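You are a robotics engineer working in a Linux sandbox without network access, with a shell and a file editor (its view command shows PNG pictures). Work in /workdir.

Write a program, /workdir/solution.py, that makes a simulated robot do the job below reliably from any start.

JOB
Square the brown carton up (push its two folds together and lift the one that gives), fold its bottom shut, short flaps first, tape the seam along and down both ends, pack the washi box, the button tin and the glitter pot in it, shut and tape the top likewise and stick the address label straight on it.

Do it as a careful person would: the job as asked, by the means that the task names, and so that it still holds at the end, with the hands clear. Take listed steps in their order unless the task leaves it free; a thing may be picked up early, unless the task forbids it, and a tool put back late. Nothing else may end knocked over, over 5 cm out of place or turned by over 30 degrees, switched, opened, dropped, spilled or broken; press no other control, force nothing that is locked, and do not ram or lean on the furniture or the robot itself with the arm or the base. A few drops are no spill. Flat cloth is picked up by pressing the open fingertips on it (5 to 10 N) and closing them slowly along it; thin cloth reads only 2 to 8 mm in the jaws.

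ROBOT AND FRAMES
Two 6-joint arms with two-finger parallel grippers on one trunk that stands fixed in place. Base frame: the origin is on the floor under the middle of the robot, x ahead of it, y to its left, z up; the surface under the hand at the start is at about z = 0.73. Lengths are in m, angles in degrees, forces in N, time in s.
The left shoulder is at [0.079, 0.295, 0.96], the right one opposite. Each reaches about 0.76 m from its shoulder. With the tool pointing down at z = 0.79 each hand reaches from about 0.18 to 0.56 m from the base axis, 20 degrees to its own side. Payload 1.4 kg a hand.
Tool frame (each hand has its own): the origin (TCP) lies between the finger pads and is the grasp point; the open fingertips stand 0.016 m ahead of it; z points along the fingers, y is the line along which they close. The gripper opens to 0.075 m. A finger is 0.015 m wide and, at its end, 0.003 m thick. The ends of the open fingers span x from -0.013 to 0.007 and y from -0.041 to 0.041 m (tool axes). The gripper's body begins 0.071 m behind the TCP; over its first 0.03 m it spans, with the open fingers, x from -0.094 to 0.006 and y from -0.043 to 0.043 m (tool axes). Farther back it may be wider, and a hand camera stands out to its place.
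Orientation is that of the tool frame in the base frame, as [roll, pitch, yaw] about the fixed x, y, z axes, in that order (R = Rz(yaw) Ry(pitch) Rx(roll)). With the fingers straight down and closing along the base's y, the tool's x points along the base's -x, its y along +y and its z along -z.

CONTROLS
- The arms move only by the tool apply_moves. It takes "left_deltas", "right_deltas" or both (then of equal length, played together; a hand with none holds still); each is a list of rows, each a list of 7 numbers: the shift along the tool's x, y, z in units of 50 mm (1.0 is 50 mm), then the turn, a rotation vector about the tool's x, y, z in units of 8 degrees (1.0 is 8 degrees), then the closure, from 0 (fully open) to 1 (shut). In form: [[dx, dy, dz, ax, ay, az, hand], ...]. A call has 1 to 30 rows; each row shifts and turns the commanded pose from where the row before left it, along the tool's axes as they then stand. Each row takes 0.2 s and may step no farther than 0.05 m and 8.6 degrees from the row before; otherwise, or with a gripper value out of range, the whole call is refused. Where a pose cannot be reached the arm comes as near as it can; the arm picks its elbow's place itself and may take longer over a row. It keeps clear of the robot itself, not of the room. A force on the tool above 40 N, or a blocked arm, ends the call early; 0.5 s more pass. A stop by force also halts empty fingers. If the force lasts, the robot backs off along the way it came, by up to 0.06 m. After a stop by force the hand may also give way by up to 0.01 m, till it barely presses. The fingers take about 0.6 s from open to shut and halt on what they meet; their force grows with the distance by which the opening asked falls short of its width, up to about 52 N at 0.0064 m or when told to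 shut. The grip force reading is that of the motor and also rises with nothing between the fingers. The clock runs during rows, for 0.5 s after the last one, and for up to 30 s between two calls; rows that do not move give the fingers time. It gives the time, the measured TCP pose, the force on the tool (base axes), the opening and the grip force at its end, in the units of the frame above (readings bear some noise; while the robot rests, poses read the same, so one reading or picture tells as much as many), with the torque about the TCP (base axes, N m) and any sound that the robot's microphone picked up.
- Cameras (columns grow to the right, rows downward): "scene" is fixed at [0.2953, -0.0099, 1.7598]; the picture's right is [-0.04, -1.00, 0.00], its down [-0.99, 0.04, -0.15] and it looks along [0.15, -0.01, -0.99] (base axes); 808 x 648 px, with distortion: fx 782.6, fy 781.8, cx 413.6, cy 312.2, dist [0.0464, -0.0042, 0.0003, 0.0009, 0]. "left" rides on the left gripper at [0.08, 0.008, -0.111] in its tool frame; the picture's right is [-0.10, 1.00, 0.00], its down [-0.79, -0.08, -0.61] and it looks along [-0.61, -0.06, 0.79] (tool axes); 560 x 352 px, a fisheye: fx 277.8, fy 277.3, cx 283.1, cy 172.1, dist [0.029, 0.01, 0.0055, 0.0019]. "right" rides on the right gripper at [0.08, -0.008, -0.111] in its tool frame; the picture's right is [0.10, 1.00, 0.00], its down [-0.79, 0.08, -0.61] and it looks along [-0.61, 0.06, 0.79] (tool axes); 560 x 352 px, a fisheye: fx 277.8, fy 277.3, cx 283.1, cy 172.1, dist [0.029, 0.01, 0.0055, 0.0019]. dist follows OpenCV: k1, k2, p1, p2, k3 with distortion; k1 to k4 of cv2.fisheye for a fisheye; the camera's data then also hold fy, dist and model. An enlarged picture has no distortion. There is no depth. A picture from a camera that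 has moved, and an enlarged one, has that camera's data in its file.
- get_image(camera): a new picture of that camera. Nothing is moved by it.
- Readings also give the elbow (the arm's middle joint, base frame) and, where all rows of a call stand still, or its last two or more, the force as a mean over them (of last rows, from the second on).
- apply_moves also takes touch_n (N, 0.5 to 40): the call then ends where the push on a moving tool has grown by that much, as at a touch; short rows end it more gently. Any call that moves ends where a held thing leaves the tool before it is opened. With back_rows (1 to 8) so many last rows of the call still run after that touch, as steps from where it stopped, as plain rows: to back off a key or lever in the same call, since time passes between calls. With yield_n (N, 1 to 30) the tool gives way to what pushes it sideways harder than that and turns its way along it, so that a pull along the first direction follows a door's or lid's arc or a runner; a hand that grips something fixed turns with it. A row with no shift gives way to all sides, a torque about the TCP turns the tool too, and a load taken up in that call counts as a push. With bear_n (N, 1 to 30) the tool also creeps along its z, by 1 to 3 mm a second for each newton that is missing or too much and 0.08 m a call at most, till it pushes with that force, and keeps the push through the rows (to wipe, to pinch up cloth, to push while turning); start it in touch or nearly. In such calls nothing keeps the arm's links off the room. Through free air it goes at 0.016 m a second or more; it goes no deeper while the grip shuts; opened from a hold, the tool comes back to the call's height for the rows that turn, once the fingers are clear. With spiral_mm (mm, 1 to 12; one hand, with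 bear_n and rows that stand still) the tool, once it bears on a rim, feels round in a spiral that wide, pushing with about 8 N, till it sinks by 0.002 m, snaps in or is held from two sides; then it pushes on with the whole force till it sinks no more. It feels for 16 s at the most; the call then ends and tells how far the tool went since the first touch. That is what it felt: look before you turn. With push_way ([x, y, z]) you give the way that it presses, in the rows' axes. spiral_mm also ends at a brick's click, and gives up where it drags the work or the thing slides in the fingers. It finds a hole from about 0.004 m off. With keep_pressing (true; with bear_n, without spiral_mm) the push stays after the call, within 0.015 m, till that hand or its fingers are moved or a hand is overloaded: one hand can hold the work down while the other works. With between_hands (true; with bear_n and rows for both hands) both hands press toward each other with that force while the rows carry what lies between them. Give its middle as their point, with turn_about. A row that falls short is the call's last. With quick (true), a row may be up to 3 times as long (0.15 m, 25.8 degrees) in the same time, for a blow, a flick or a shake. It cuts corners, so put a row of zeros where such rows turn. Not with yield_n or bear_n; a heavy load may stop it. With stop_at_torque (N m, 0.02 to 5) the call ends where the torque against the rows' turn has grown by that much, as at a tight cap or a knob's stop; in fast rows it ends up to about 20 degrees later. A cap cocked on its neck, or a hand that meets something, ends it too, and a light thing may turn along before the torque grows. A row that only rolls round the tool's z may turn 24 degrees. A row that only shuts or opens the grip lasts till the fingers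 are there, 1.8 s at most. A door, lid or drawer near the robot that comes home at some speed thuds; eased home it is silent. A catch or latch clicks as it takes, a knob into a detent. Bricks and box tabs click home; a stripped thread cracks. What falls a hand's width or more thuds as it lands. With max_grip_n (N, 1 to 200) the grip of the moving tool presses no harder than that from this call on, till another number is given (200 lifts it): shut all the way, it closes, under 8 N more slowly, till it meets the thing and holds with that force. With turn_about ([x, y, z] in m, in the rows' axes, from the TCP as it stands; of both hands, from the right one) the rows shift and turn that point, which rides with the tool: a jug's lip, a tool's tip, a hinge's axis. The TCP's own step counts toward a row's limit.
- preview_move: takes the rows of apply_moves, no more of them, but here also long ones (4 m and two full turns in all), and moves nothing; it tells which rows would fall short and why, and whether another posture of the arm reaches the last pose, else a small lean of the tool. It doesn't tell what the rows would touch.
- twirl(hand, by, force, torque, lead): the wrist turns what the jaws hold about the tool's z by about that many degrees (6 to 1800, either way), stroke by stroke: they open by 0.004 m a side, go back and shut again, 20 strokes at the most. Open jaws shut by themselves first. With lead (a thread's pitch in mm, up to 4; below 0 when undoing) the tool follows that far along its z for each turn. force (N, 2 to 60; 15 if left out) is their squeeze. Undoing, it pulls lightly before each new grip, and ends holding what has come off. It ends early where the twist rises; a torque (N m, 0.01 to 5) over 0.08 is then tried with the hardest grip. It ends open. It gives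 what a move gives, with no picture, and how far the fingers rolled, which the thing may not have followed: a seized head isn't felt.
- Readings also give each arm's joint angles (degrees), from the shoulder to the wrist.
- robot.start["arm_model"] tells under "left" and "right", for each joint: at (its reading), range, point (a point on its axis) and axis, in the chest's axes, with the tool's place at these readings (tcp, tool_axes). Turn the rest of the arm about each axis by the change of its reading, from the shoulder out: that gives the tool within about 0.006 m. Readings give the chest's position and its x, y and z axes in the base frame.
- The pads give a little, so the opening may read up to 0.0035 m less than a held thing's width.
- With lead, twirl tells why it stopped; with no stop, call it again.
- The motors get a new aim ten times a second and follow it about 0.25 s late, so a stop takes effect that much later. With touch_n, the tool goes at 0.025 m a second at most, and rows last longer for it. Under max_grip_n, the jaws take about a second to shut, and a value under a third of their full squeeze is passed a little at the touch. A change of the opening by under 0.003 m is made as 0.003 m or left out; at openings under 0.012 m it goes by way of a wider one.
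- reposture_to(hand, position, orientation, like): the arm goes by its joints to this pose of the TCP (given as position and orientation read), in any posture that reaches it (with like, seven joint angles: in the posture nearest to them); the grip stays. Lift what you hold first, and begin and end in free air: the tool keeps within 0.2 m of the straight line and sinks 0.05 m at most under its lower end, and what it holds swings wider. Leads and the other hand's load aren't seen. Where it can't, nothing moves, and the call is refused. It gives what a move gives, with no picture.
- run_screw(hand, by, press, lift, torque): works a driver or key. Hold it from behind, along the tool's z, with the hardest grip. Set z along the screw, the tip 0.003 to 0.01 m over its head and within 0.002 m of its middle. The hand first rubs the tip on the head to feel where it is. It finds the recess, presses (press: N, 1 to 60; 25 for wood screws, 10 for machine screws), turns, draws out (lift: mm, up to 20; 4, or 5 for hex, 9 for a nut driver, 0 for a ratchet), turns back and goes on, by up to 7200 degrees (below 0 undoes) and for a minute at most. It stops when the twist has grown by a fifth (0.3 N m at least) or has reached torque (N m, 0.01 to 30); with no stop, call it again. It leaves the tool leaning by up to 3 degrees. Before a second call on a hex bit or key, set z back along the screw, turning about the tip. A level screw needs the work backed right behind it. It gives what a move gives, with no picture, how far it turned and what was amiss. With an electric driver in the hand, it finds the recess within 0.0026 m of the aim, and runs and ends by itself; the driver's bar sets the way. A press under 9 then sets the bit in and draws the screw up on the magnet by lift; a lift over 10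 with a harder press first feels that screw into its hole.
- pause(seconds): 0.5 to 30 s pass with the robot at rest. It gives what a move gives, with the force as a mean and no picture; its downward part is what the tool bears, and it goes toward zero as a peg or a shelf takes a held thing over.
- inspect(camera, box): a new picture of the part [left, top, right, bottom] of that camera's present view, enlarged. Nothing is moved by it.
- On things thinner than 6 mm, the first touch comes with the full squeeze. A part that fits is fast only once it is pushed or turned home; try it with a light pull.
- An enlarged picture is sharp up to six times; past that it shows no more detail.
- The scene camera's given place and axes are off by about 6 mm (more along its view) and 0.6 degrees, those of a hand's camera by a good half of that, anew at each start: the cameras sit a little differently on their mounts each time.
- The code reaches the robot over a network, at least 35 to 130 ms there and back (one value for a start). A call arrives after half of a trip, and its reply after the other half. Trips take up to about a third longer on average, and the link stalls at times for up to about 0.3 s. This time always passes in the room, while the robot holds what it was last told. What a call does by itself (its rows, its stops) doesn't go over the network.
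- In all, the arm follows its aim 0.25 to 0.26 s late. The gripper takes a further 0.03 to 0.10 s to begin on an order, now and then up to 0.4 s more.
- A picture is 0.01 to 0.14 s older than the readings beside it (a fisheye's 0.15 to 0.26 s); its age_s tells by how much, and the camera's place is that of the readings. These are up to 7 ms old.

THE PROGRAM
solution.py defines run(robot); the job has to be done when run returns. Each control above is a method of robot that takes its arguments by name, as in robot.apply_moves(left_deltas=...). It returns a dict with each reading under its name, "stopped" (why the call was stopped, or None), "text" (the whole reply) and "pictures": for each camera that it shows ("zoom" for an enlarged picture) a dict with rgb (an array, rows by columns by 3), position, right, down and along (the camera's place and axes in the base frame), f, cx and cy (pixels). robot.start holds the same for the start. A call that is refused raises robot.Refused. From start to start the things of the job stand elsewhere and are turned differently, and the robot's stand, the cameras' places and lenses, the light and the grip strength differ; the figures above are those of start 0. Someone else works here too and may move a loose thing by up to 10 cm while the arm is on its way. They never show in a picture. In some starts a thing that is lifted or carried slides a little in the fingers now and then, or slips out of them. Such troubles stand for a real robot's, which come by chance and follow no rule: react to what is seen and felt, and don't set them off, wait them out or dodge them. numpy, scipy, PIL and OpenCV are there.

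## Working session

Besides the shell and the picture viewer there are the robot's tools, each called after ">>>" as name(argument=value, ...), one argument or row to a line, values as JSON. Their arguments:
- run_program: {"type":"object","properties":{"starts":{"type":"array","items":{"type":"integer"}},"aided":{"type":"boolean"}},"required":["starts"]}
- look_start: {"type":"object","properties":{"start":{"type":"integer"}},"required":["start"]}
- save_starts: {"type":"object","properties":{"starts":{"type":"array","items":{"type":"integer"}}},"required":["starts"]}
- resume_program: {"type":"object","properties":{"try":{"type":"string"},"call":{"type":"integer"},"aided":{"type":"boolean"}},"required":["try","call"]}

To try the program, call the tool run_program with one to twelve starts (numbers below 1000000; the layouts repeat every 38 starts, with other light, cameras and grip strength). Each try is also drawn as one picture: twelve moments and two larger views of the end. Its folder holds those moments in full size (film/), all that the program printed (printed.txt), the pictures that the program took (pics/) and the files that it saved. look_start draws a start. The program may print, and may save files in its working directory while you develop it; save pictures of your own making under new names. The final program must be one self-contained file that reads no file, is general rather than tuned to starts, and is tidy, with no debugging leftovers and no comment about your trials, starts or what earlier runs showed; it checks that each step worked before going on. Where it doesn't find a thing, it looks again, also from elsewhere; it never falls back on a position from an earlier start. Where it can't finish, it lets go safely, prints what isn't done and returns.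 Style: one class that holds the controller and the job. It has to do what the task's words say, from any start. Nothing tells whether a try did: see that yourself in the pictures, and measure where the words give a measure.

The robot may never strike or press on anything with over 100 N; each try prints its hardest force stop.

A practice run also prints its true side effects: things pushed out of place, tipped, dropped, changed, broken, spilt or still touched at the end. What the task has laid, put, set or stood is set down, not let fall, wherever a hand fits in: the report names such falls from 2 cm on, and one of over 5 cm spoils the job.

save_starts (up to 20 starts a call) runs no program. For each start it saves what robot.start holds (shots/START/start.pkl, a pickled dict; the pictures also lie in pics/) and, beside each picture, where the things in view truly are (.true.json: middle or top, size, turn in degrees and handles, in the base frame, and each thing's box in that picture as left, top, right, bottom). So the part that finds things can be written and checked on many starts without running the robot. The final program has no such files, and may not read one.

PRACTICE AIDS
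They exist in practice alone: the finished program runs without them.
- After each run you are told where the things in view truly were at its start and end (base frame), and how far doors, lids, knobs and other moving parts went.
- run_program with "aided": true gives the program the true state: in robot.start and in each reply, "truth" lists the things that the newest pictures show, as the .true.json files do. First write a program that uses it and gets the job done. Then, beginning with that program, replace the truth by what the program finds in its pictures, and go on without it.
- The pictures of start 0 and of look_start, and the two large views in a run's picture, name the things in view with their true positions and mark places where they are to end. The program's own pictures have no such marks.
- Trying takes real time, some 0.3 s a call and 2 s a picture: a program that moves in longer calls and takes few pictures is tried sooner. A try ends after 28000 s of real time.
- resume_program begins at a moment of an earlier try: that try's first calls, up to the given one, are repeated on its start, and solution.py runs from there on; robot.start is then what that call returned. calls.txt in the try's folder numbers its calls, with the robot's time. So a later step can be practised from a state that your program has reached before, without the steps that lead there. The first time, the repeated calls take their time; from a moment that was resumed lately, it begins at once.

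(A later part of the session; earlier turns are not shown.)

View /workdir/tmp/m0.png

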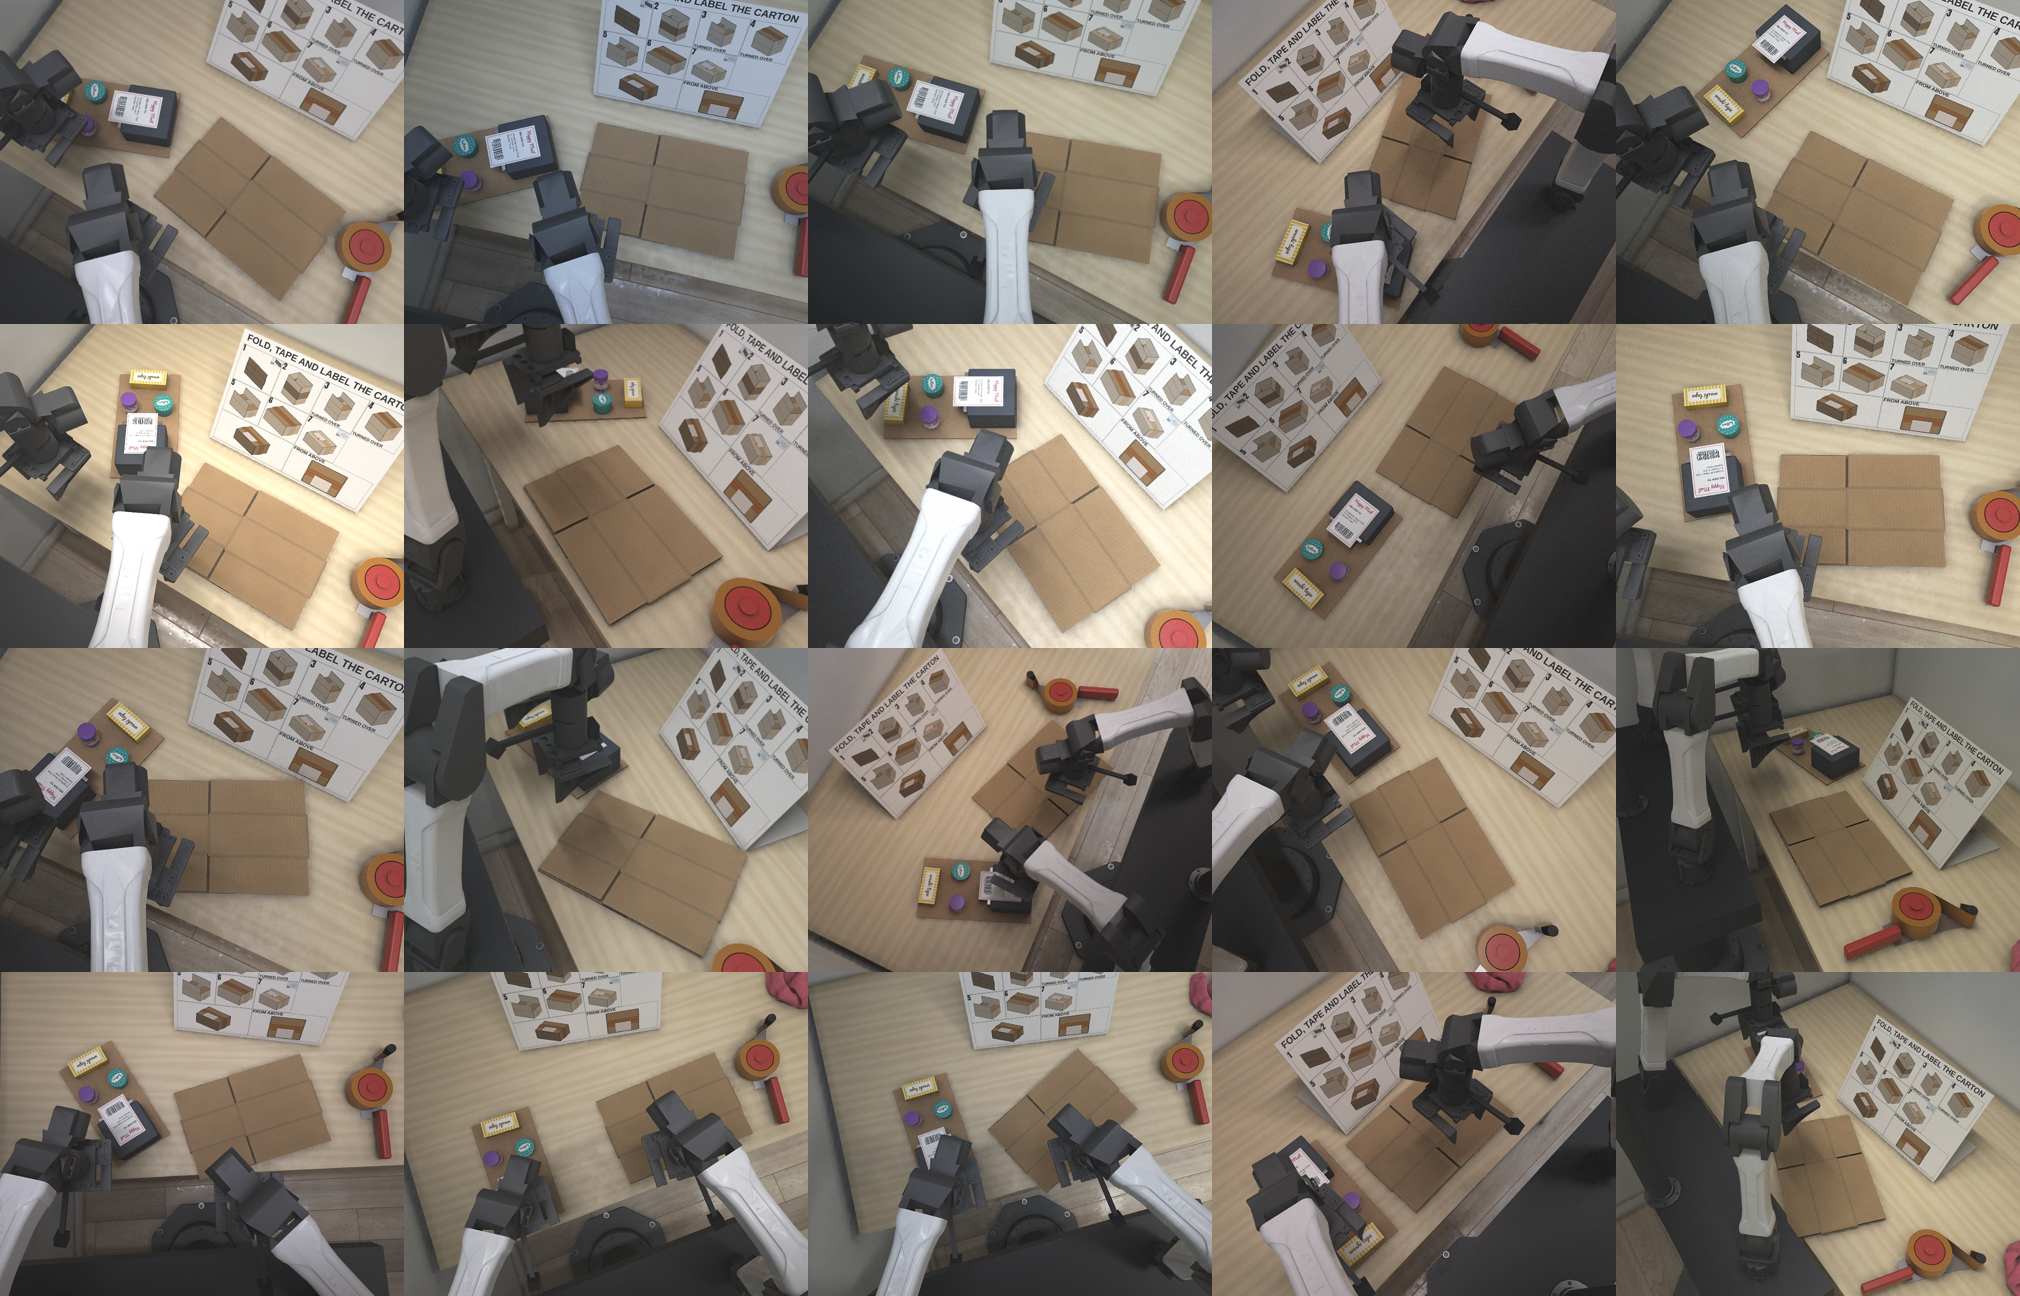

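View /workdir/runs/003_start30/pics/000_scene.png

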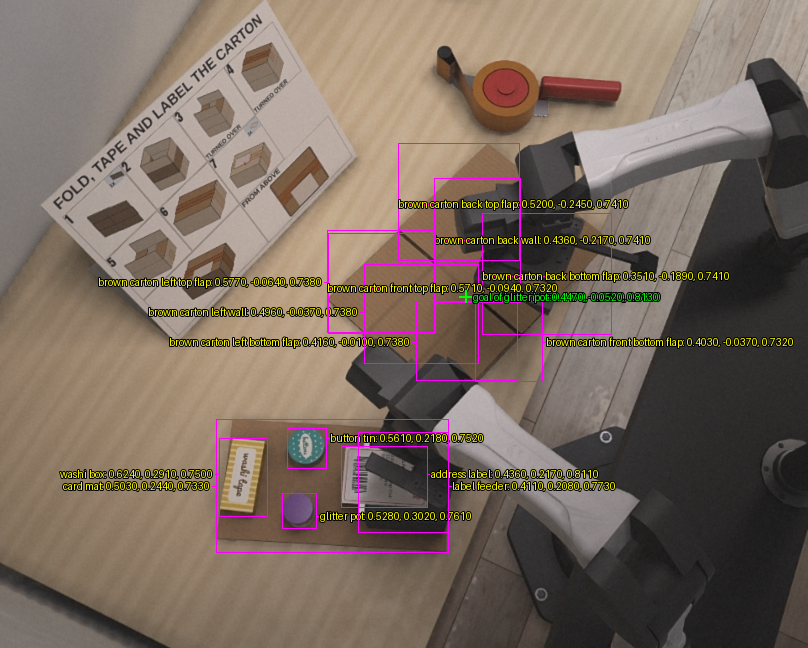

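```bash
cd /workdir; cat > solution.py <<'E'
import numpy as np
from PIL import Image
def run(robot):
    print(robot.start.keys())
    print([m for m in dir(robot) if not m.startswith('_')])
    for i,b in enumerate([[0,90,370,500],[380,20,660,160],[420,30,560,140],[220,400,460,570]]):
        r=robot.inspect(camera='scene',box=b)
        p=r['pictures']['zoom']
        print({k:v for k,v in p.items() if k!='rgb'},p['rgb'].shape)
        print(r['text'])
        print([t['name'] for t in r.get('truth',[])])
E
```

```text
(no output)
```

>>> run_program(
  starts=[30],
  aided=true,
)

```text
start 30: the program ran to its end; ended at 0 s after 4 calls; force stops 0; side effects: none; picture: runs/004_start30/film.png
truly, at the start (base frame, m): washi box middle [0.624, 0.291, 0.75], turned 108.0 degrees; brown carton inside top [0.447, -0.052, 0.813], turned -109.0 degrees; button tin middle [0.561, 0.218, 0.752], turned 121.0 degrees; glitter pot middle [0.528, 0.302, 0.761], turned 111.0 degrees; address label middle [0.436, 0.217, 0.811], turned 111.0 degrees; label feeder middle [0.411, 0.208, 0.773], turned 111.0 degrees; brown carton front bottom flap middle [0.403, -0.037, 0.732], turned to 0.0 degrees (shut 90.0, open 0.0); brown carton back bottom flap middle [0.351, -0.189, 0.741], turned to 0.0 degrees (shut 90.0, open 0.0); brown carton left bottom flap middle [0.416, -0.01, 0.738], turned to 0.0 degrees (shut 90.0, open 0.0); brown carton back wall middle [0.436, -0.217, 0.741], turned to 178.0 degrees (shut 90.0, open 0.0); brown carton left wall middle [0.496, -0.037, 0.738], turned to 2.0 degrees (shut 90.0, open 0.0); card mat middle [0.503, 0.244, 0.733], turned 111.0 degrees; brown carton left top flap middle [0.577, -0.064, 0.738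], turned to 0.0 degrees (shut 90.0, open 0.0); brown carton front top flap middle [0.571, -0.094, 0.732], turned to 0.0 degrees (shut 90.0, open 0.0); brown carton back top flap middle [0.52, -0.245, 0.741], turned to 0.0 degrees (shut 90.0, open 0.0)
truly, at the end (base frame, m): washi box middle [0.624, 0.291, 0.75], turned 108.0 degrees; brown carton inside top [0.447, -0.052, 0.813], turned -109.0 degrees; button tin middle [0.561, 0.218, 0.752], turned 121.0 degrees; glitter pot middle [0.528, 0.302, 0.761], turned 111.0 degrees; address label middle [0.436, 0.217, 0.811], turned 111.0 degrees; label feeder middle [0.411, 0.208, 0.773], turned 111.0 degrees; brown carton front bottom flap middle [0.403, -0.037, 0.732], turned to 0.0 degrees (shut 90.0, open 0.0); brown carton back bottom flap middle [0.351, -0.189, 0.741], turned to 0.0 degrees (shut 90.0, open 0.0); brown carton left bottom flap middle [0.416, -0.01, 0.738], turned to 0.0 degrees (shut 90.0, open 0.0); brown carton back wall middle [0.436, -0.217, 0.741], turned to 178.0 degrees (shut 90.0, open 0.0); brown carton left wall middle [0.496, -0.037, 0.738], turned to 2.0 degrees (shut 90.0, open 0.0); card mat middle [0.503, 0.244, 0.733], turned 111.0 degrees; brown carton left top flap middle [0.577, -0.064, 0.738], turned to 0.0 degrees (shut 90.0, open 0.0); brown carton front top flap middle [0.571, -0.094, 0.732], turned to 0.0 degrees (shut 90.0, open 0.0); brown carton back top flap middle [0.52, -0.245, 0.741], turned to 0.0 degrees (shut 90.0, open 0.0)
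truly, parts that move: brown carton front bottom flap turns from 90 (shut) to 0 (open) degrees: 0 at the start, 0 to 0 on the way, 0 at the end; brown carton back bottom flap turns from 90 (shut) to 0 (open) degrees: 0 at the start, 0 to 0 on the way, 0 at the end; brown carton left bottom flap turns from 90 (shut) to 0 (open) degrees: 0 at the start, 0 to 0 on the way, 0 at the end; brown carton back wall turns from 90 (shut) to 0 (open) degrees: 178 at the start, 178 to 178 on the way, 178 at the end; brown carton left wall turns from 90 (shut) to 0 (open) degrees: 2 at the start, 2 to 2 on the way, 2 at the end; brown carton left top flap turns from 90 (shut) to 0 (open) degrees: 0 at the start, 0 to 0 on the way, 0 at the end; brown carton front top flap turns from 90 (shut) to 0 (open) degrees: 0 at the start, 0 to 0 on the way, 0 at the end; brown carton back top flap turns from 90 (shut) to 0 (open) degrees: 0 at the start, 0 to 0 on the way, 0 at the end
93,  0.8508, -0.353 ]), 'along': array([ 0.1469, -0.321 , -0.9356]), 'f': 1410.5, 'cx': 665.9, 'cy': 350.9, 'age_s': 0.026} (648, 808, 3)
1.58 times; it has an f, cx and cy of its own
['brown carton', 'washi box', 'brown carton inside', 'button tin', 'glitter pot', 'address label', 'label feeder', 'brown carton front bottom flap', 'brown carton back bottom flap', 'brown carton left bottom flap', 'brown carton back wall', 'brown carton left wall', 'card mat', 'brown carton left top flap', 'brown carton front top flap', 'brown carton back top flap']
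{'position': array([0.3152, 0.4144, 2.0133]), 'right': array([-0.9093, -0.4161,  0.    ]), 'down': array([-0.3893,  0.8508, -0.353 ]), 'along': array([ 0.1469, -0.321 , -0.9356]), 'f': 2585.8, 'cx': 97.3, 'cy': 965.8, 'age_s': 0.03} (648, 808, 3)
2.90 times; it has an f, cx and cy of its own
['washi box', 'brown carton inside', 'button tin', 'glitter pot', 'address label', 'label feeder', 'brown carton front bottom flap', 'brown carton back bottom flap', 'brown carton left bottom flap', 'brown carton back wall', 'brown carton left wall', 'card mat', 'brown carton left top flap', 'brown carton front top flap', 'brown carton back top flap']
{'position': array([0.3152, 0.4144, 2.0133]), 'right': array([-0.9093, -0.4161,  0.    ]), 'down': array([-0.3893,  0.8508, -0.353 ]), 'along': array([ 0.1469, -0.321 , -0.9356]), 'f': 5160.8, 'cx': -36.3, 'cy': 1635.1, 'age_s': 0.046} (648, 808, 3)
5.79 times; it has an f, cx and cy of its own
['washi box', 'brown carton inside', 'button tin', 'glitter pot', 'address label', 'label feeder', 'brown carton front bottom flap', 'brown carton back bottom flap', 'brown carton left bottom flap', 'brown carton back wall', 'brown carton left wall', 'card mat', 'brown carton left top flap', 'brown carton front top flap', 'brown carton back top flap']
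{'position': array([0.3152, 0.4144, 2.0133]), 'right': array([-0.9093, -0.4161,  0.    ]), 'down': array([-0.3893,  0.8508, -0.353 ]), 'along': array([ 0.1469, -0.321 , -0.9356]), 'f': 3006.8, 'cx': 651.5, 'cy': -257.5, 'age_s': 0.04} (648, 808, 3)
3.37 times; it has an f, cx and cy of its own
['washi box', 'brown carton inside', 'button tin', 'glitter pot', 'address label', 'label feeder', 'brown carton front bottom flap', 'brown carton back bottom flap', 'brown carton left bottom flap', 'brown carton back wall', 'brown carton left wall', 'card mat', 'brown carton left top flap', 'brown carton front top flap', 'brown carton back top flap']
```

```bash
cd /workdir; ls -R runs/004_start30; head -5 runs/004_start30/printed.txt; cat runs/004_start30/calls.txt; python3 -c "
from PIL import Image
import glob
fs=sorted(glob.glob('runs/004_start30/pics/*zoom*.png'))
W=Image.new('RGB',(808*2,648*2))
for i,f in enumerate(fs[:4]): W.paste(Image.open(f),((i%2)*808,(i//2)*648))
W.save('tmp/m0.png')"
```

```text
runs/004_start30:
calls.txt
film
film.png
pics
printed.txt
solution.py

runs/004_start30/film:
00_0s.png
01_0s.png
02_0s.png
03_0s.png
04_0s.png
05_0s.png
06_0s.png
07_0s.png
08_0s.png
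09_0s.png
10_0s.png
11_0s.png

runs/004_start30/pics:
000_left.json
000_left.png
000_right.json
000_right.png
000_scene.json
000_scene.png
001_zoom.json
001_zoom.png
002_zoom.json
002_zoom.png
003_zoom.json
003_zoom.png
004_zoom.json
004_zoom.png
dict_keys(['stopped', 'text', 'clock', 'left_position', 'left_orientation', 'left_contact_force', 'left_moment', 'left_opening', 'left_gripper_force', 'left_joint angles', 'left_elbow', 'right_position', 'right_orientation', 'right_contact_force', 'right_moment', 'right_opening', 'right_gripper_force', 'right_joint angles', 'right_elbow', 'chest position', 'chest axes', 'truth', 'pictures', 'arm_model'])
['Refused', 'start']
{'position': array([0.3152, 0.4144, 2.0133]), 'right': array([-0.9093, -0.4161,  0.    ]), 'down': array([-0.3893,  0.8508, -0.353 ]), 'along': array([ 0.1469, -0.321 , -0.9356]), 'f': 1410.5, 'cx': 665.9, 'cy': 350.9, 'age_s': 0.026} (648, 808, 3)
1.58 times; it has an f, cx and cy of its own
['brown carton', 'washi box', 'brown carton inside', 'button tin', 'glitter pot', 'address label', 'label feeder', 'brown carton front bottom flap', 'brown carton back bottom flap', 'brown carton left bottom flap', 'brown carton back wall', 'brown carton left wall', 'card mat', 'brown carton left top flap', 'brown carton front top flap', 'brown carton back top flap']
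1 0.1 s inspect
2 0.1 s inspect
3 0.2 s inspect
4 0.2 s inspect
```

View /workdir/tmp/m0.png

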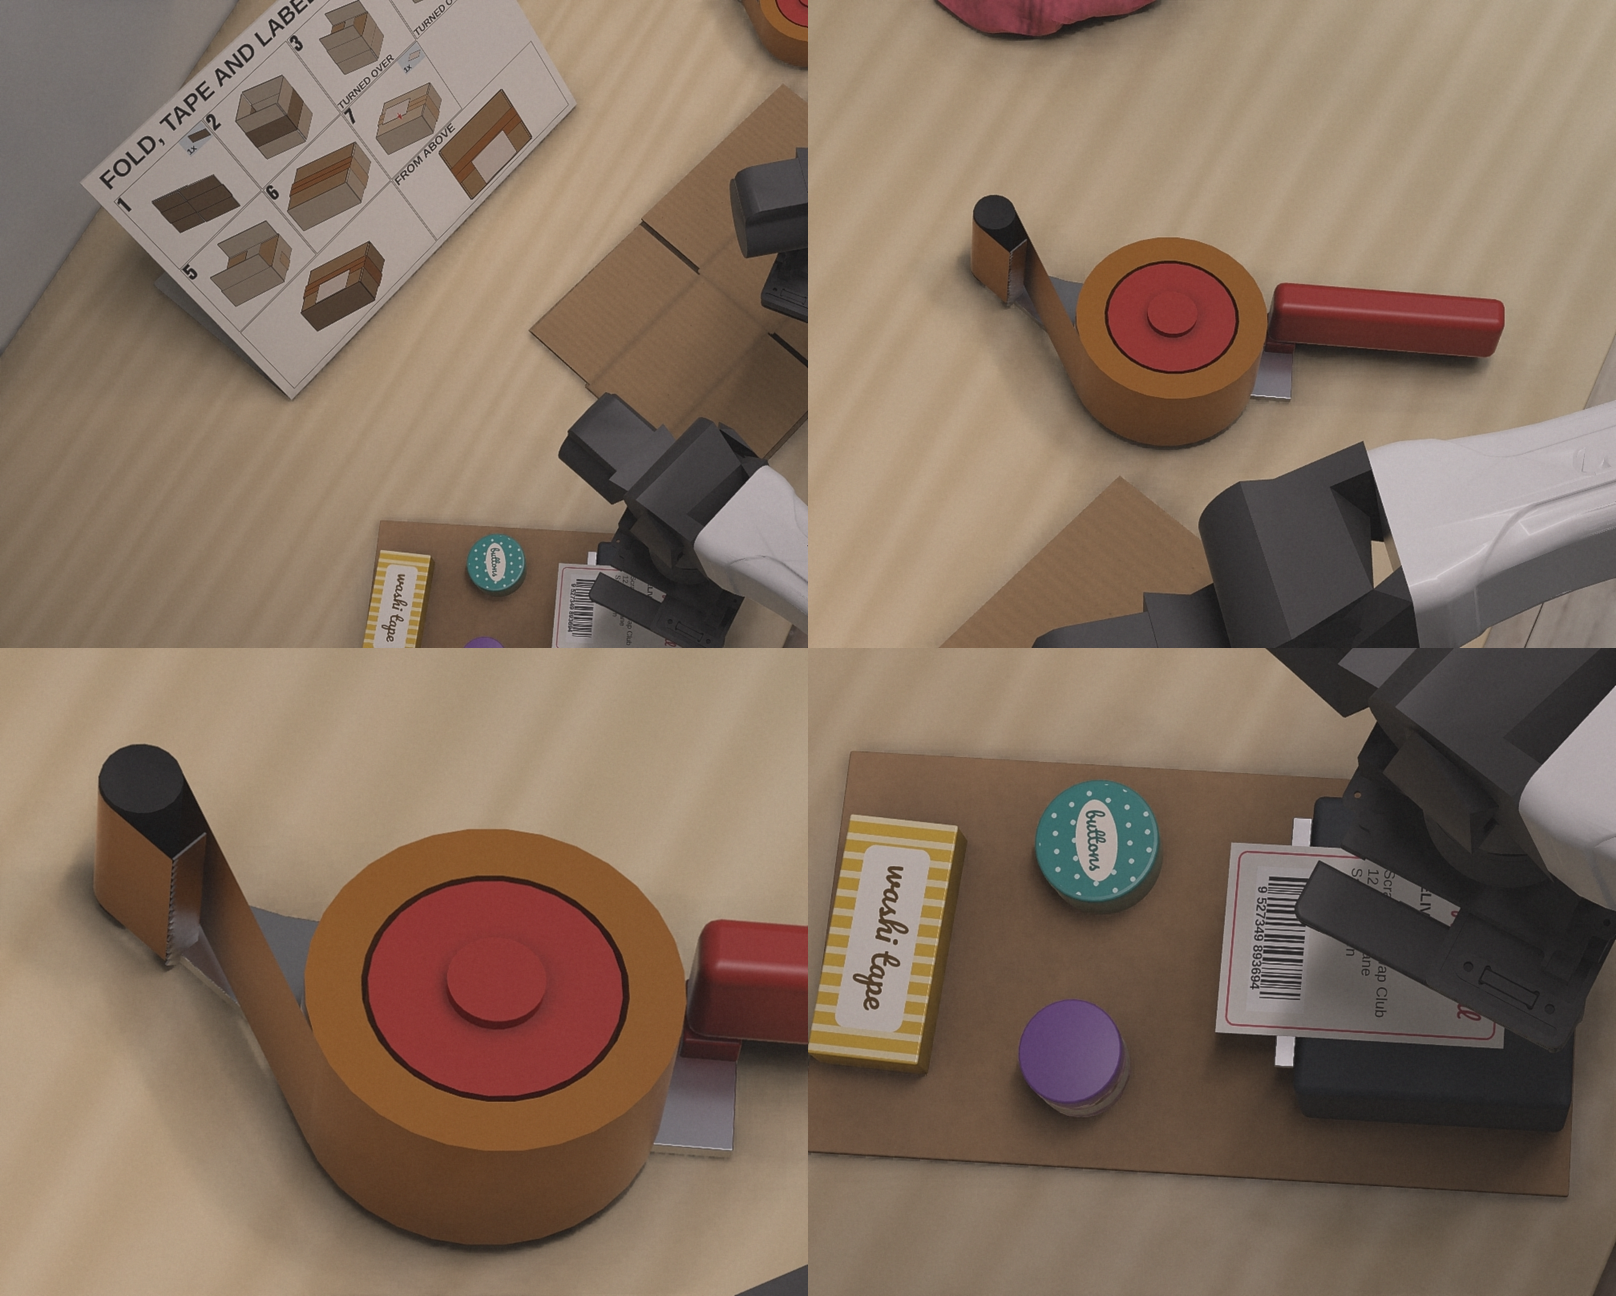

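View /workdir/runs/004_start30/film.png

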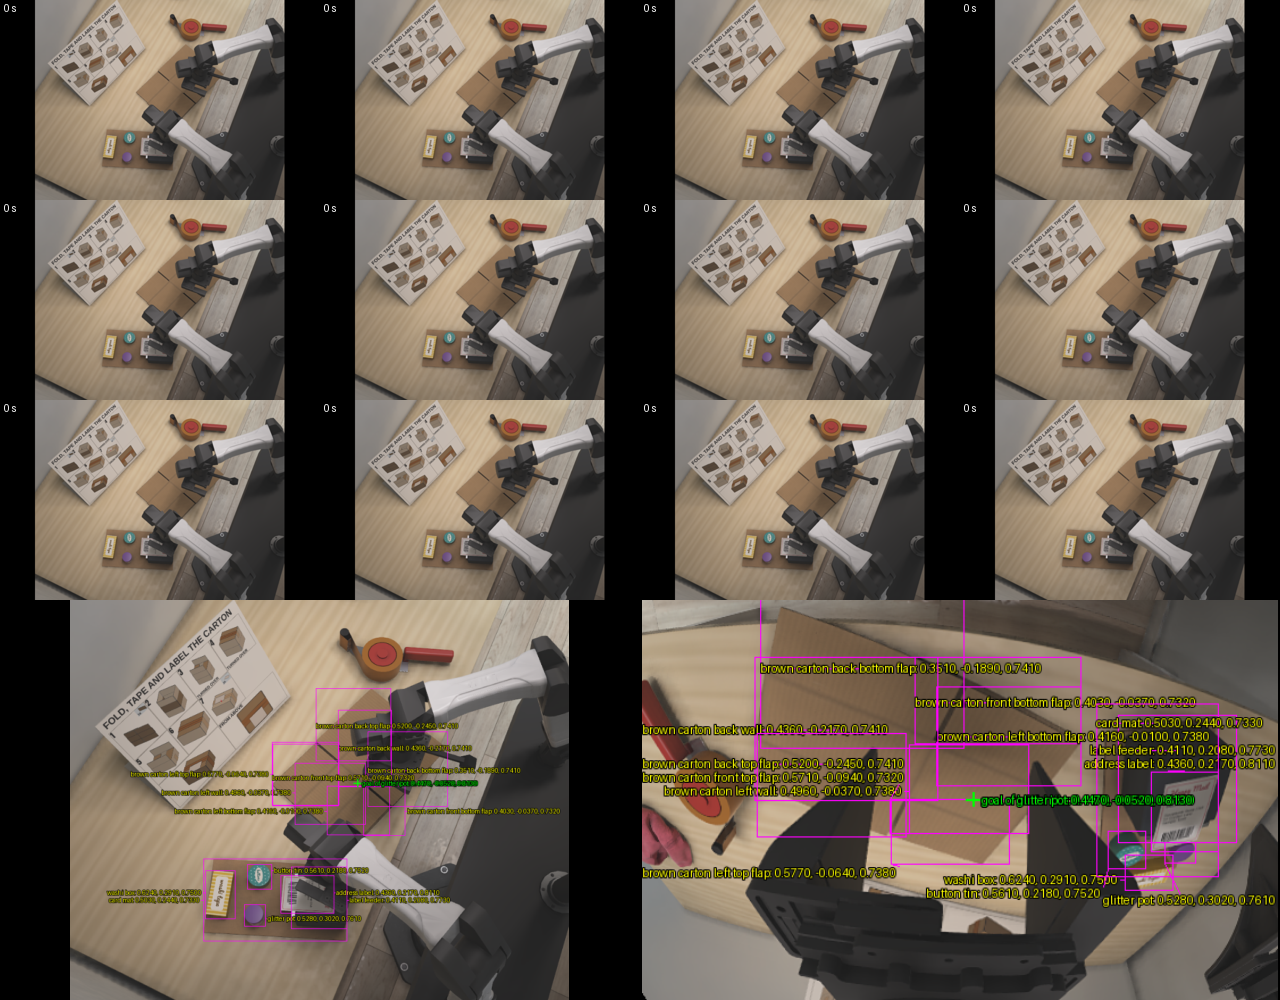

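```bash
cd /workdir; mkdir -p dev; cat > dev/lib0.py <<'E'
import numpy as np, time, pickle
from scipy.spatial.transform import Rotation as Rot
np.set_printoptions(precision=4,suppress=True,linewidth=200)
def rpy(o): return Rot.from_euler('xyz',o,degrees=True).as_matrix()
def pose(r,h): return np.array(r[h+'_position'],float), rpy(r[h+'_orientation'])
def rows_between(p0,R0,p1,R1,g,step=0.03,ang=6,n=None):
    rv=Rot.from_matrix(R0.T@R1).as_rotvec(degrees=True)
    if n is None: n=max(1,int(np.ceil(max(np.linalg.norm(p1-p0)/step,np.linalg.norm(rv)/ang))))
    out=[];R=R0.copy()
    for i in range(n):
        d=R.T@(p1-p0)/n
        out.append([*(d/0.05),*(rv/n/8),g])
        R=R@Rot.from_rotvec(rv/n,degrees=True).as_matrix()
    return [[float(x) for x in r] for r in out]
E
cat dev/lib0.py > solution.py; cat >> solution.py <<'E'
def run(robot):
    r=robot.start
    def show(r,t=''):
        print(t,round(r['clock'],2),r['stopped'],list(r['pictures']),np.array(r['right_position']),r['right_orientation'],r['right_contact_force'],r['right_joint angles'])
    show(r)
    for i in range(3):
        r=robot.apply_moves(right_deltas=[[0,0,0,0,0,0,0]]);show(r,'zero')
    print(r['text'])
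    for i in range(4):
        r=robot.apply_moves(right_deltas=[[0,0,0.04,0,0,0,0]]);show(r,'2mm down')
    for i in range(4):
        r=robot.apply_moves(right_deltas=[[0,0,-0.04,0,0,0,0]]);show(r,'2mm up')
    for i in range(3):
        r=robot.apply_moves(right_deltas=[[0,-0.5,0,0,0,0,0]]*4);show(r,'100 right')
    for i in range(2):
        r=robot.apply_moves(right_deltas=[[0,0,0,0,0,0,0]]);show(r,'zero')
    r=robot.apply_moves(right_deltas=[[0,-0.5,0,0,0,0,0]]*4);show(r,'100 right')
    print(r['text'])
    print(robot.preview_move(right_deltas=[[-8,0,0,0,0,0,0]]))
    r=robot.get_image(camera='right');print(r.keys(),r['text'])
    r=robot.inspect(camera='right',box=[150,20,410,200])
    r=robot.inspect(camera='scene',box=[420,0,808,320])
    r=robot.inspect(camera='scene',box=[560,150,740,300])
    r=robot.inspect(camera='scene',box=[420,120,560,240])
    r=robot.pause(seconds=10);show(r)
    print(r['text'])
E
```

```text
(no output)
```

>>> run_program(
  starts=[2],
)

```text
start 2: the program ran to its end; ended at 28 s after 24 calls; force stops 0; side effects: none; picture: runs/005_start2/film.png
truly, at the start (base frame, m): brown carton middle [0.5, -0.183, 0.732], turned -79.0 degrees; washi box middle [0.45, 0.092, 0.75], turned -80.0 degrees; brown carton inside top [0.459, -0.191, 0.813], turned -79.0 degrees; button tin middle [0.523, 0.155, 0.752], turned -67.0 degrees; glitter pot middle [0.543, 0.067, 0.761], turned -77.0 degrees; address label middle [0.647, 0.137, 0.811], turned -77.0 degrees; brown carton left bottom flap middle [0.411, -0.17, 0.738], turned to 0.0 degrees (shut 90.0, open 0.0); brown carton front bottom flap middle [0.413, -0.2, 0.732], turned to 0.0 degrees (shut 90.0, open 0.0); brown carton left wall middle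 [0.494, -0.153, 0.738], turned to 2.0 degrees (shut 90.0, open 0.0); brown carton back bottom flap middle [0.444, -0.357, 0.741], turned to 0.0 degrees (shut 90.0, open 0.0); brown carton left top flap middle [0.578, -0.137, 0.738], turned to 0.0 degrees (shut 90.0, open 0.0); brown carton front top flap middle [0.587, -0.165, 0.732], turned to 0.0 degrees (shut 90.0, open 0.0); brown carton back wall middle [0.531, -0.339, 0.741], turned to 178.0 degrees (shut 90.0, open 0.0); card mat middle [0.577, 0.121, 0.733], turned -77.0 degrees; brown carton back top flap middle [0.618, -0.322, 0.741], turned to 0.0 degrees (shut 90.0, open 0.0); label feeder middle [0.673, 0.143, 0.773], turned -77.0 degrees
truly, at the end (base frame, m): brown carton middle [0.5, -0.183, 0.732], turned -79.0 degrees; washi box middle [0.45, 0.092, 0.75], turned -80.0 degrees; brown carton inside top [0.459, -0.191, 0.813], turned -79.0 degrees; button tin middle [0.523, 0.155, 0.752], turned -67.0 degrees; glitter pot middle [0.543, 0.067, 0.761], turned -77.0 degrees; address label middle [0.647, 0.137, 0.811], turned -77.0 degrees; brown carton right bottom flap middle [0.454, -0.386, 0.735], turned to -0.0 degrees (shut 90.0, open 0.0); brown carton back bottom flap middle [0.444, -0.357, 0.741], turned to 0.0 degrees (shut 90.0, open 0.0); red tape gun middle [0.553, -0.59, 0.759], turned 0.0 degrees; brown carton back wall middle [0.531, -0.339, 0.741], turned to 178.0 degrees (shut 90.0, open 0.0); card mat middle [0.577, 0.121, 0.733], turned -77.0 degrees; brown carton left bottom flap middle [0.411, -0.17, 0.738], turned to 0.0 degrees (shut 90.0, open 0.0); brown carton front bottom flap middle [0.413, -0.2, 0.732], turned to 0.0 degrees (shut 90.0, open 0.0); brown carton left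 wall middle [0.494, -0.153, 0.738], turned to 2.0 degrees (shut 90.0, open 0.0); brown carton back top flap middle [0.618, -0.322, 0.741], turned to 0.0 degrees (shut 90.0, open 0.0); label feeder middle [0.673, 0.143, 0.773], turned -77.0 degrees
truly, parts that move: brown carton left bottom flap turns from 90 (shut) to 0 (open) degrees: 0 at the start, 0 to 0 on the way, 0 at the end; brown carton front bottom flap turns from 90 (shut) to 0 (open) degrees: 0 at the start, 0 to 0 on the way, 0 at the end; brown carton left wall turns from 90 (shut) to 0 (open) degrees: 2 at the start, 2 to 2 on the way, 2 at the end; brown carton back bottom flap turns from 90 (shut) to 0 (open) degrees: 0 at the start, 0 to 0 on the way, 0 at the end; brown carton left top flap turns from 90 (shut) to 0 (open) degrees: 0 at the start, 0 to 0 on the way, 0 at the end; brown carton front top flap turns from 90 (shut) to 0 (open) degrees: 0 at the start, 0 to 0 on the way, 0 at the end; brown carton back wall turns from 90 (shut) to 0 (open) degrees: 178 at the start, 178 to 178 on the way, 178 at the end; brown carton back top flap turns from 90 (shut) to 0 (open) degrees: 0 at the start, 0 to 0 on the way, 0 at the end
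e [] [ 0.308  -0.4358  0.9493] [180.0, 0.2, -180.0] [-3.9, 1.1, -1.4] [-25.0, 11.1, 0.0, 99.3, 69.4, 89.9, -25.0]
zero 15.2 None [] [ 0.308  -0.4358  0.9493] [180.0, 0.2, -180.0] [-3.4, 1.5, -0.9] [-25.0, 11.1, 0.0, 99.3, 69.4, 89.9, -25.0]
100 right 16.7 None [] [ 0.3082 -0.5339  0.948 ] [-179.9, 0.2, 179.8] [-4.5, 3.0, -1.2] [-38.7, 22.6, 0.0, 84.6, 72.6, 90.0, -38.5]
clock: 16.7
left_position: [0.3135, 0.1219, 1.0019]
left_orientation: [179.8, 0.7, 179.4]
left_contact_force: [-0.4, -0.6, 0.2]
left_moment: [0.02, 0.01, -0.03]
left_opening: 0.075
left_gripper_force: 0.0
left_joint angles: [31.3, 16.4, 0.0, 80.7, 82.5, 90.6, 30.6]
left_elbow: [0.141, 0.251, 1.2128]
right_position: [0.3082, -0.5339, 0.948]
right_orientation: [-179.9, 0.2, 179.8]
right_contact_force: [-4.5, 3.0, -1.2]
right_moment: [-0.07, 0.01, -0.03]
right_opening: 0.075
right_gripper_force: 0.1
right_joint angles: [-38.7, 22.6, 0.0, 84.6, 72.6, 90.0, -38.5]
right_elbow: [0.155, -0.376, 1.2039]
right joints allow a turn about the tool's z of: [160.0, -80.0]
chest position: [-0.0001, 0.0001, 0.96]
chest axes: [[1.0, 0.0, 0.0], [0.0, 1.0, 0.0], [0.0, 0.0, 1.0]]
{'stopped': None, 'text': 'right hand would fall short: row 1 (row 1: joint 4 at its end (1 is at the shoulder); short by 0.291 m and 0.0 degrees; no clear posture reaches the last pose from here)', 'right hand would fall short': 'row 1 (row 1: joint 4 at its end (1 is at the shoulder); short by 0.291 m and 0.0 degrees; no clear posture reaches the last pose from here)', 'pictures': {}}
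dict_keys(['stopped', 'text', 'taken', 'pictures']) taken
 28.3 None [] [ 0.3073 -0.5341  0.9488] [179.9, 0.0, -179.9] [-3.9, 3.0, -1.4] [-38.8, 22.7, 0.0, 84.4, 72.9, 90.0, -38.9]
clock: 28.3
left_position: [0.3135, 0.1219, 1.0019]
left_orientation: [179.8, 0.7, 179.4]
left_contact_force: [0.4, -0.9, -0.3]
left_mean force: [-0.11, 0.11, -0.07]
left_moment: [-0.01, 0.03, 0.04]
left_opening: 0.075
left_gripper_force: 0.0
left_joint angles: [31.3, 16.4, 0.0, 80.7, 82.5, 90.6, 30.6]
left_elbow: [0.141, 0.251, 1.2128]
right_position: [0.3073, -0.5341, 0.9488]
right_orientation: [179.9, 0.0, -179.9]
right_contact_force: [-3.9, 3.0, -1.4]
right_mean force: [-4.15, 3.43, -1.68]
right_moment: [-0.07, 0.01, -0.03]
right_opening: 0.075
right_gripper_force: 0.0
right_joint angles: [-38.8, 22.7, 0.0, 84.4, 72.9, 90.0, -38.9]
right_elbow: [0.155, -0.376, 1.2039]
chest position: [-0.0001, 0.0001, 0.96]
chest axes: [[1.0, 0.0, 0.0], [0.0, 1.0, 0.0], [0.0, 0.0, 1.0]]
```

```bash
cd /workdir; d=$(ls -d runs/* | tail -1); cat $d/printed.txt | cut -c1-900; ls $d/pics | grep png | tr '\n' ' '; cat $d/calls.txt | tail -8
```

```text
 0.0 None ['scene', 'right', 'left'] [ 0.3059 -0.1332  0.9536] [179.4, 0.1, -179.6] [-0.4, -0.1, -0.7] [29.7, 13.5, 0.0, 95.4, 70.7, 89.5, 29.3]
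zero 0.8 None [] [ 0.306  -0.1332  0.9537] [179.3, 0.1, -179.6] [-0.8, -0.1, 0.0] [29.7, 13.5, 0.0, 95.4, 70.7, 89.5, 29.3]
zero 1.6 None [] [ 0.306  -0.1332  0.9537] [179.3, 0.1, -179.6] [-0.6, -0.5, 0.1] [29.7, 13.5, 0.0, 95.4, 70.7, 89.5, 29.3]
zero 2.5 None [] [ 0.306  -0.1332  0.9537] [179.3, 0.1, -179.6] [-1.1, -0.1, 0.5] [29.7, 13.5, 0.0, 95.4, 70.7, 89.5, 29.3]
clock: 2.5
left_position: [0.3135, 0.1219, 1.0019]
left_orientation: [179.8, 0.7, 179.4]
left_contact_force: [0.2, 0.0, 0.0]
left_mean force: [-0.27, 0.01, -0.05]
left_moment: [-0.03, -0.03, 0.01]
left_opening: 0.075
left_gripper_force: 0.0
left_joint angles: [31.3, 16.4, 0.0, 80.7, 82.5, 90.6, 30.6]
left_elbow: [0.141, 0.251, 1.2128]
right_position: [0.306, -0.1332, 0.9537]
right_orientation: [179.3, 0.1, -179.6]
right_contact_force: [-1.1, -0.1, 0.5]
right_mean force: [-0.19, -0.16, -0.23]
right_moment: [0.01, 0.01, -0.02]
right_opening: 0.075
right_gripper_force: 0.1
right_joint angles: [29.7, 13.5, 0.0, 95.4, 70.7, 89.5, 29.3]
right_elbow: [0.1312, -0.2589, 1.217]
right joints allow a turn about the tool's z of: [90.0, -150.0]
chest position: [-0.0001, 0.0001, 0.96]
chest axes: [[1.0, 0.0, 0.0], [0.0, 1.0, 0.0], [0.0, 0.0, 1.0]]
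2mm down 3.3 None [] [ 0.3053 -0.1337  0.9526] [179.4, -0.1, -179.5] [1.2, 0.3, 1.9] [29.7, 13.5, 0.0, 95.6, 70.6, 89.5, 29.3]
2mm down 4.1 None [] [ 0.3054 -0.1335  0.9518] [179.4, 0.0, -179.5] [0.3, 0.7, 1.1] [29.7, 13.5, 0.0, 95.8, 70.4, 89.5, 29.3]
2mm down 5.0 None [] [ 0.3046 -0.1342  0.9494] [179.5, -0.2, -179.6] [1.9, 1.0, 1.1] [29.6, 13.5, 0.0, 96.4, 70.0, 89.5, 29.2]
2mm down 5.8 None [] [ 0.3049 -0.1341  0.9474] [179.4, -0.1, -179.6] [0.5, 1.0, 1.7] [29.7, 13.5, 0.0, 96.8, 69.4, 89.5, 29.3]
2mm up 6.6 None [] [ 0.3053 -0.1338  0.9479] [179.4, 0.0, -179.6] [-1.7, -1.5, -2.8] [29.7, 13.5, 0.0, 96.7, 69.4, 89.5, 29.3]
2mm up 7.5 None [] [ 0.306  -0.1331  0.9486] [179.3, 0.2, -179.6] [-2.4, -1.5, -1.4] [29.7, 13.6, 0.0, 96.5, 69.5, 89.5, 29.3]
2mm up 8.3 None [] [ 0.3068 -0.1326  0.9507] [179.2, 0.3, -179.6] [-2.3, -1.2, -2.0] [29.7, 13.6, 0.0, 95.9, 69.8, 89.5, 29.3]
2mm up 9.1 None [] [ 0.3065 -0.1328  0.9523] [179.2, 0.3, -179.5] [-3.0, -1.6, -2.1] [29.7, 13.5, 0.0, 95.7, 70.2, 89.5, 29.3]
100 right 10.6 None [] [ 0.3055 -0.2328  0.9526] [179.9, -0.3, 179.3] [3.3, 0.8, 0.9] [12.9, 6.1, 0.0, 104.5, 69.7, 89.8, 13.6]
100 right 12.1 None [] [ 0.3048 -0.3335  0.9518] [179.9, -0.2, 179.3] [-3.8, 1.1, -0.4] [-6.8, 4.7, 0.0, 106.2, 69.3, 89.9, -6.0]
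100 right 13.5 None [] [ 0.3082 -0.4351  0.9493] [180.0, 0.2, 179.4] [-3.7, 1.4, -1.4] [-24.9, 11.1, 0.0, 99.3, 69.4, 89.9, -24.3]
zero 14.3 None [] [ 0.308  -0.4358  0.9493] [180.0, 0.2, -180.0] [-3.9, 1.1, -1.4] [-25.0, 11.1, 0.0, 99.3, 69.4, 89.9, -25.0]
zero 15.2 None [] [ 0.308  -0.4358  0.9493] [180.0, 0.2, -180.0] [-3.4, 1.5, -0.9] [-25.0, 11.1, 0.0, 99.3, 69.4, 89.9, -25.0]
100 right 16.7 None [] [ 0.3082 -0.5339  0.948 ] [-179.9, 0.2, 179.8] [-4.5, 3.0, -1.2] [-38.7, 22.6, 0.0, 84.6, 72.6, 90.0, -38.5]
clock: 16.7
left_position: [0.3135, 0.1219, 1.0019]
left_orientation: [179.8, 0.7, 179.4]
left_contact_force: [-0.4, -0.6, 0.2]
left_moment: [0.02, 0.01, -0.03]
left_opening: 0.075
left_gripper_force: 0.0
left_joint angles: [31.3, 16.4, 0.0, 80.7, 82.5, 90.6, 30.6]
left_elbow: [0.141, 0.251, 1.2128]
right_position: [0.3082, -0.5339, 0.948]
right_orientation: [-179.9, 0.2, 179.8]
right_contact_force: [-4.5, 3.0, -1.2]
right_moment: [-0.07, 0.01, -0.03]
right_opening: 0.075
right_gripper_force: 0.1
right_joint angles: [-38.7, 22.6, 0.0, 84.6, 72.6, 90.0, -38.5]
right_elbow: [0.155, -0.376, 1.2039]
right joints allow a turn about the tool's z of: [160.0, -80.0]
chest position: [-0.0001, 0.0001, 0.96]
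chest axes: [[1.0, 0.0, 0.0], [0.0, 1.0, 0.0], [0.0, 0.0, 1.0]]
{'stopped': None, 'text': 'right hand would fall short: row 1 (row 1: joint 4 at its end (1 is at the shoulder); short by 0.291 m and 0.0 degrees; no clear posture reaches the last pose from here)', 'right hand would fall short': 'row 1 (row 1: joint 4 at its end (1 is at the shoulder); short by 0.291 m and 0.0 degrees; no clear posture reaches the last pose from here)', 'pictures': {}}
dict_keys(['stopped', 'text', 'taken', 'pictures']) taken
 28.3 None [] [ 0.3073 -0.5341  0.9488] [179.9, 0.0, -179.9] [-3.9, 3.0, -1.4] [-38.8, 22.7, 0.0, 84.4, 72.9, 90.0, -38.9]
clock: 28.3
left_position: [0.3135, 0.1219, 1.0019]
left_orientation: [179.8, 0.7, 179.4]
left_contact_force: [0.4, -0.9, -0.3]
left_mean force: [-0.11, 0.11, -0.07]
left_moment: [-0.01, 0.03, 0.04]
left_opening: 0.075
left_gripper_force: 0.0
left_joint angles: [31.3, 16.4, 0.0, 80.7, 82.5, 90.6, 30.6]
left_elbow: [0.141, 0.251, 1.2128]
right_position: [0.3073, -0.5341, 0.9488]
right_orientation: [179.9, 0.0, -179.9]
right_contact_force: [-3.9, 3.0, -1.4]
right_mean force: [-4.15, 3.43, -1.68]
right_moment: [-0.07, 0.01, -0.03]
right_opening: 0.075
right_gripper_force: 0.0
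right_joint angles: [-38.8, 22.7, 0.0, 84.4, 72.9, 90.0, -38.9]
right_elbow: [0.155, -0.376, 1.2039]
chest position: [-0.0001, 0.0001, 0.96]
chest axes: [[1.0, 0.0, 0.0], [0.0, 1.0, 0.0], [0.0, 0.0, 1.0]]
000_left.png 000_right.png 000_scene.png 021_right.png 022_zoom.png 024_zoom.png 025_zoom.png 026_zoom.png 17 16.7 s apply_moves
18 16.8 s preview_move
19 16.9 s get_image
20 17.1 s inspect
21 17.2 s inspect
22 17.5 s inspect
23 17.7 s inspect
24 28.3 s pause
```

```bash
cd /workdir; cat > dev/mont.py <<'E'
import sys,glob,os
from PIL import Image, ImageDraw
# usage: mont.py run pattern [cols] [width]
def last(): return sorted(glob.glob('/workdir/runs/*'),key=lambda p:int(os.path.basename(p).split('_')[0]))[-1]
run=sys.argv[1]
run=last() if run=='L' else glob.glob(f'/workdir/runs/{int(run):03d}_*')[0]
fs=[]
for p in sys.argv[2].split(','): fs+=sorted(glob.glob(f'{run}/{p}'))
cols=int(sys.argv[3]) if len(sys.argv)>3 else 2
w=int(sys.argv[4]) if len(sys.argv)>4 else 700
if len(sys.argv)>5: fs=eval('fs['+sys.argv[5]+']')
ims=[Image.open(f).convert('RGB') for f in fs]
ims=[i.resize((w,int(i.height*w/i.width)),Image.LANCZOS) for i in ims]
rows=[ims[i:i+cols] for i in range(0,len(ims),cols)]
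H=sum(max(i.height for i in r) for r in rows)
W=Image.new('RGB',(w*cols,H));y=0;k=0
for r in rows:
    for j,i in enumerate(r):
        W.paste(i,(j*w,y));ImageDraw.Draw(W).text((j*w+3,y+3),os.path.basename(fs[k]),fill=(255,255,0));k+=1
    y+=max(i.height for i in r)
W.save('/workdir/tmp/m.png');print(run,len(fs),W.size)
E
python3 dev/mont.py L 'pics/02*.png' 3 600
```

```text
/workdir/runs/005_start2 5 (1800, 1081)
```

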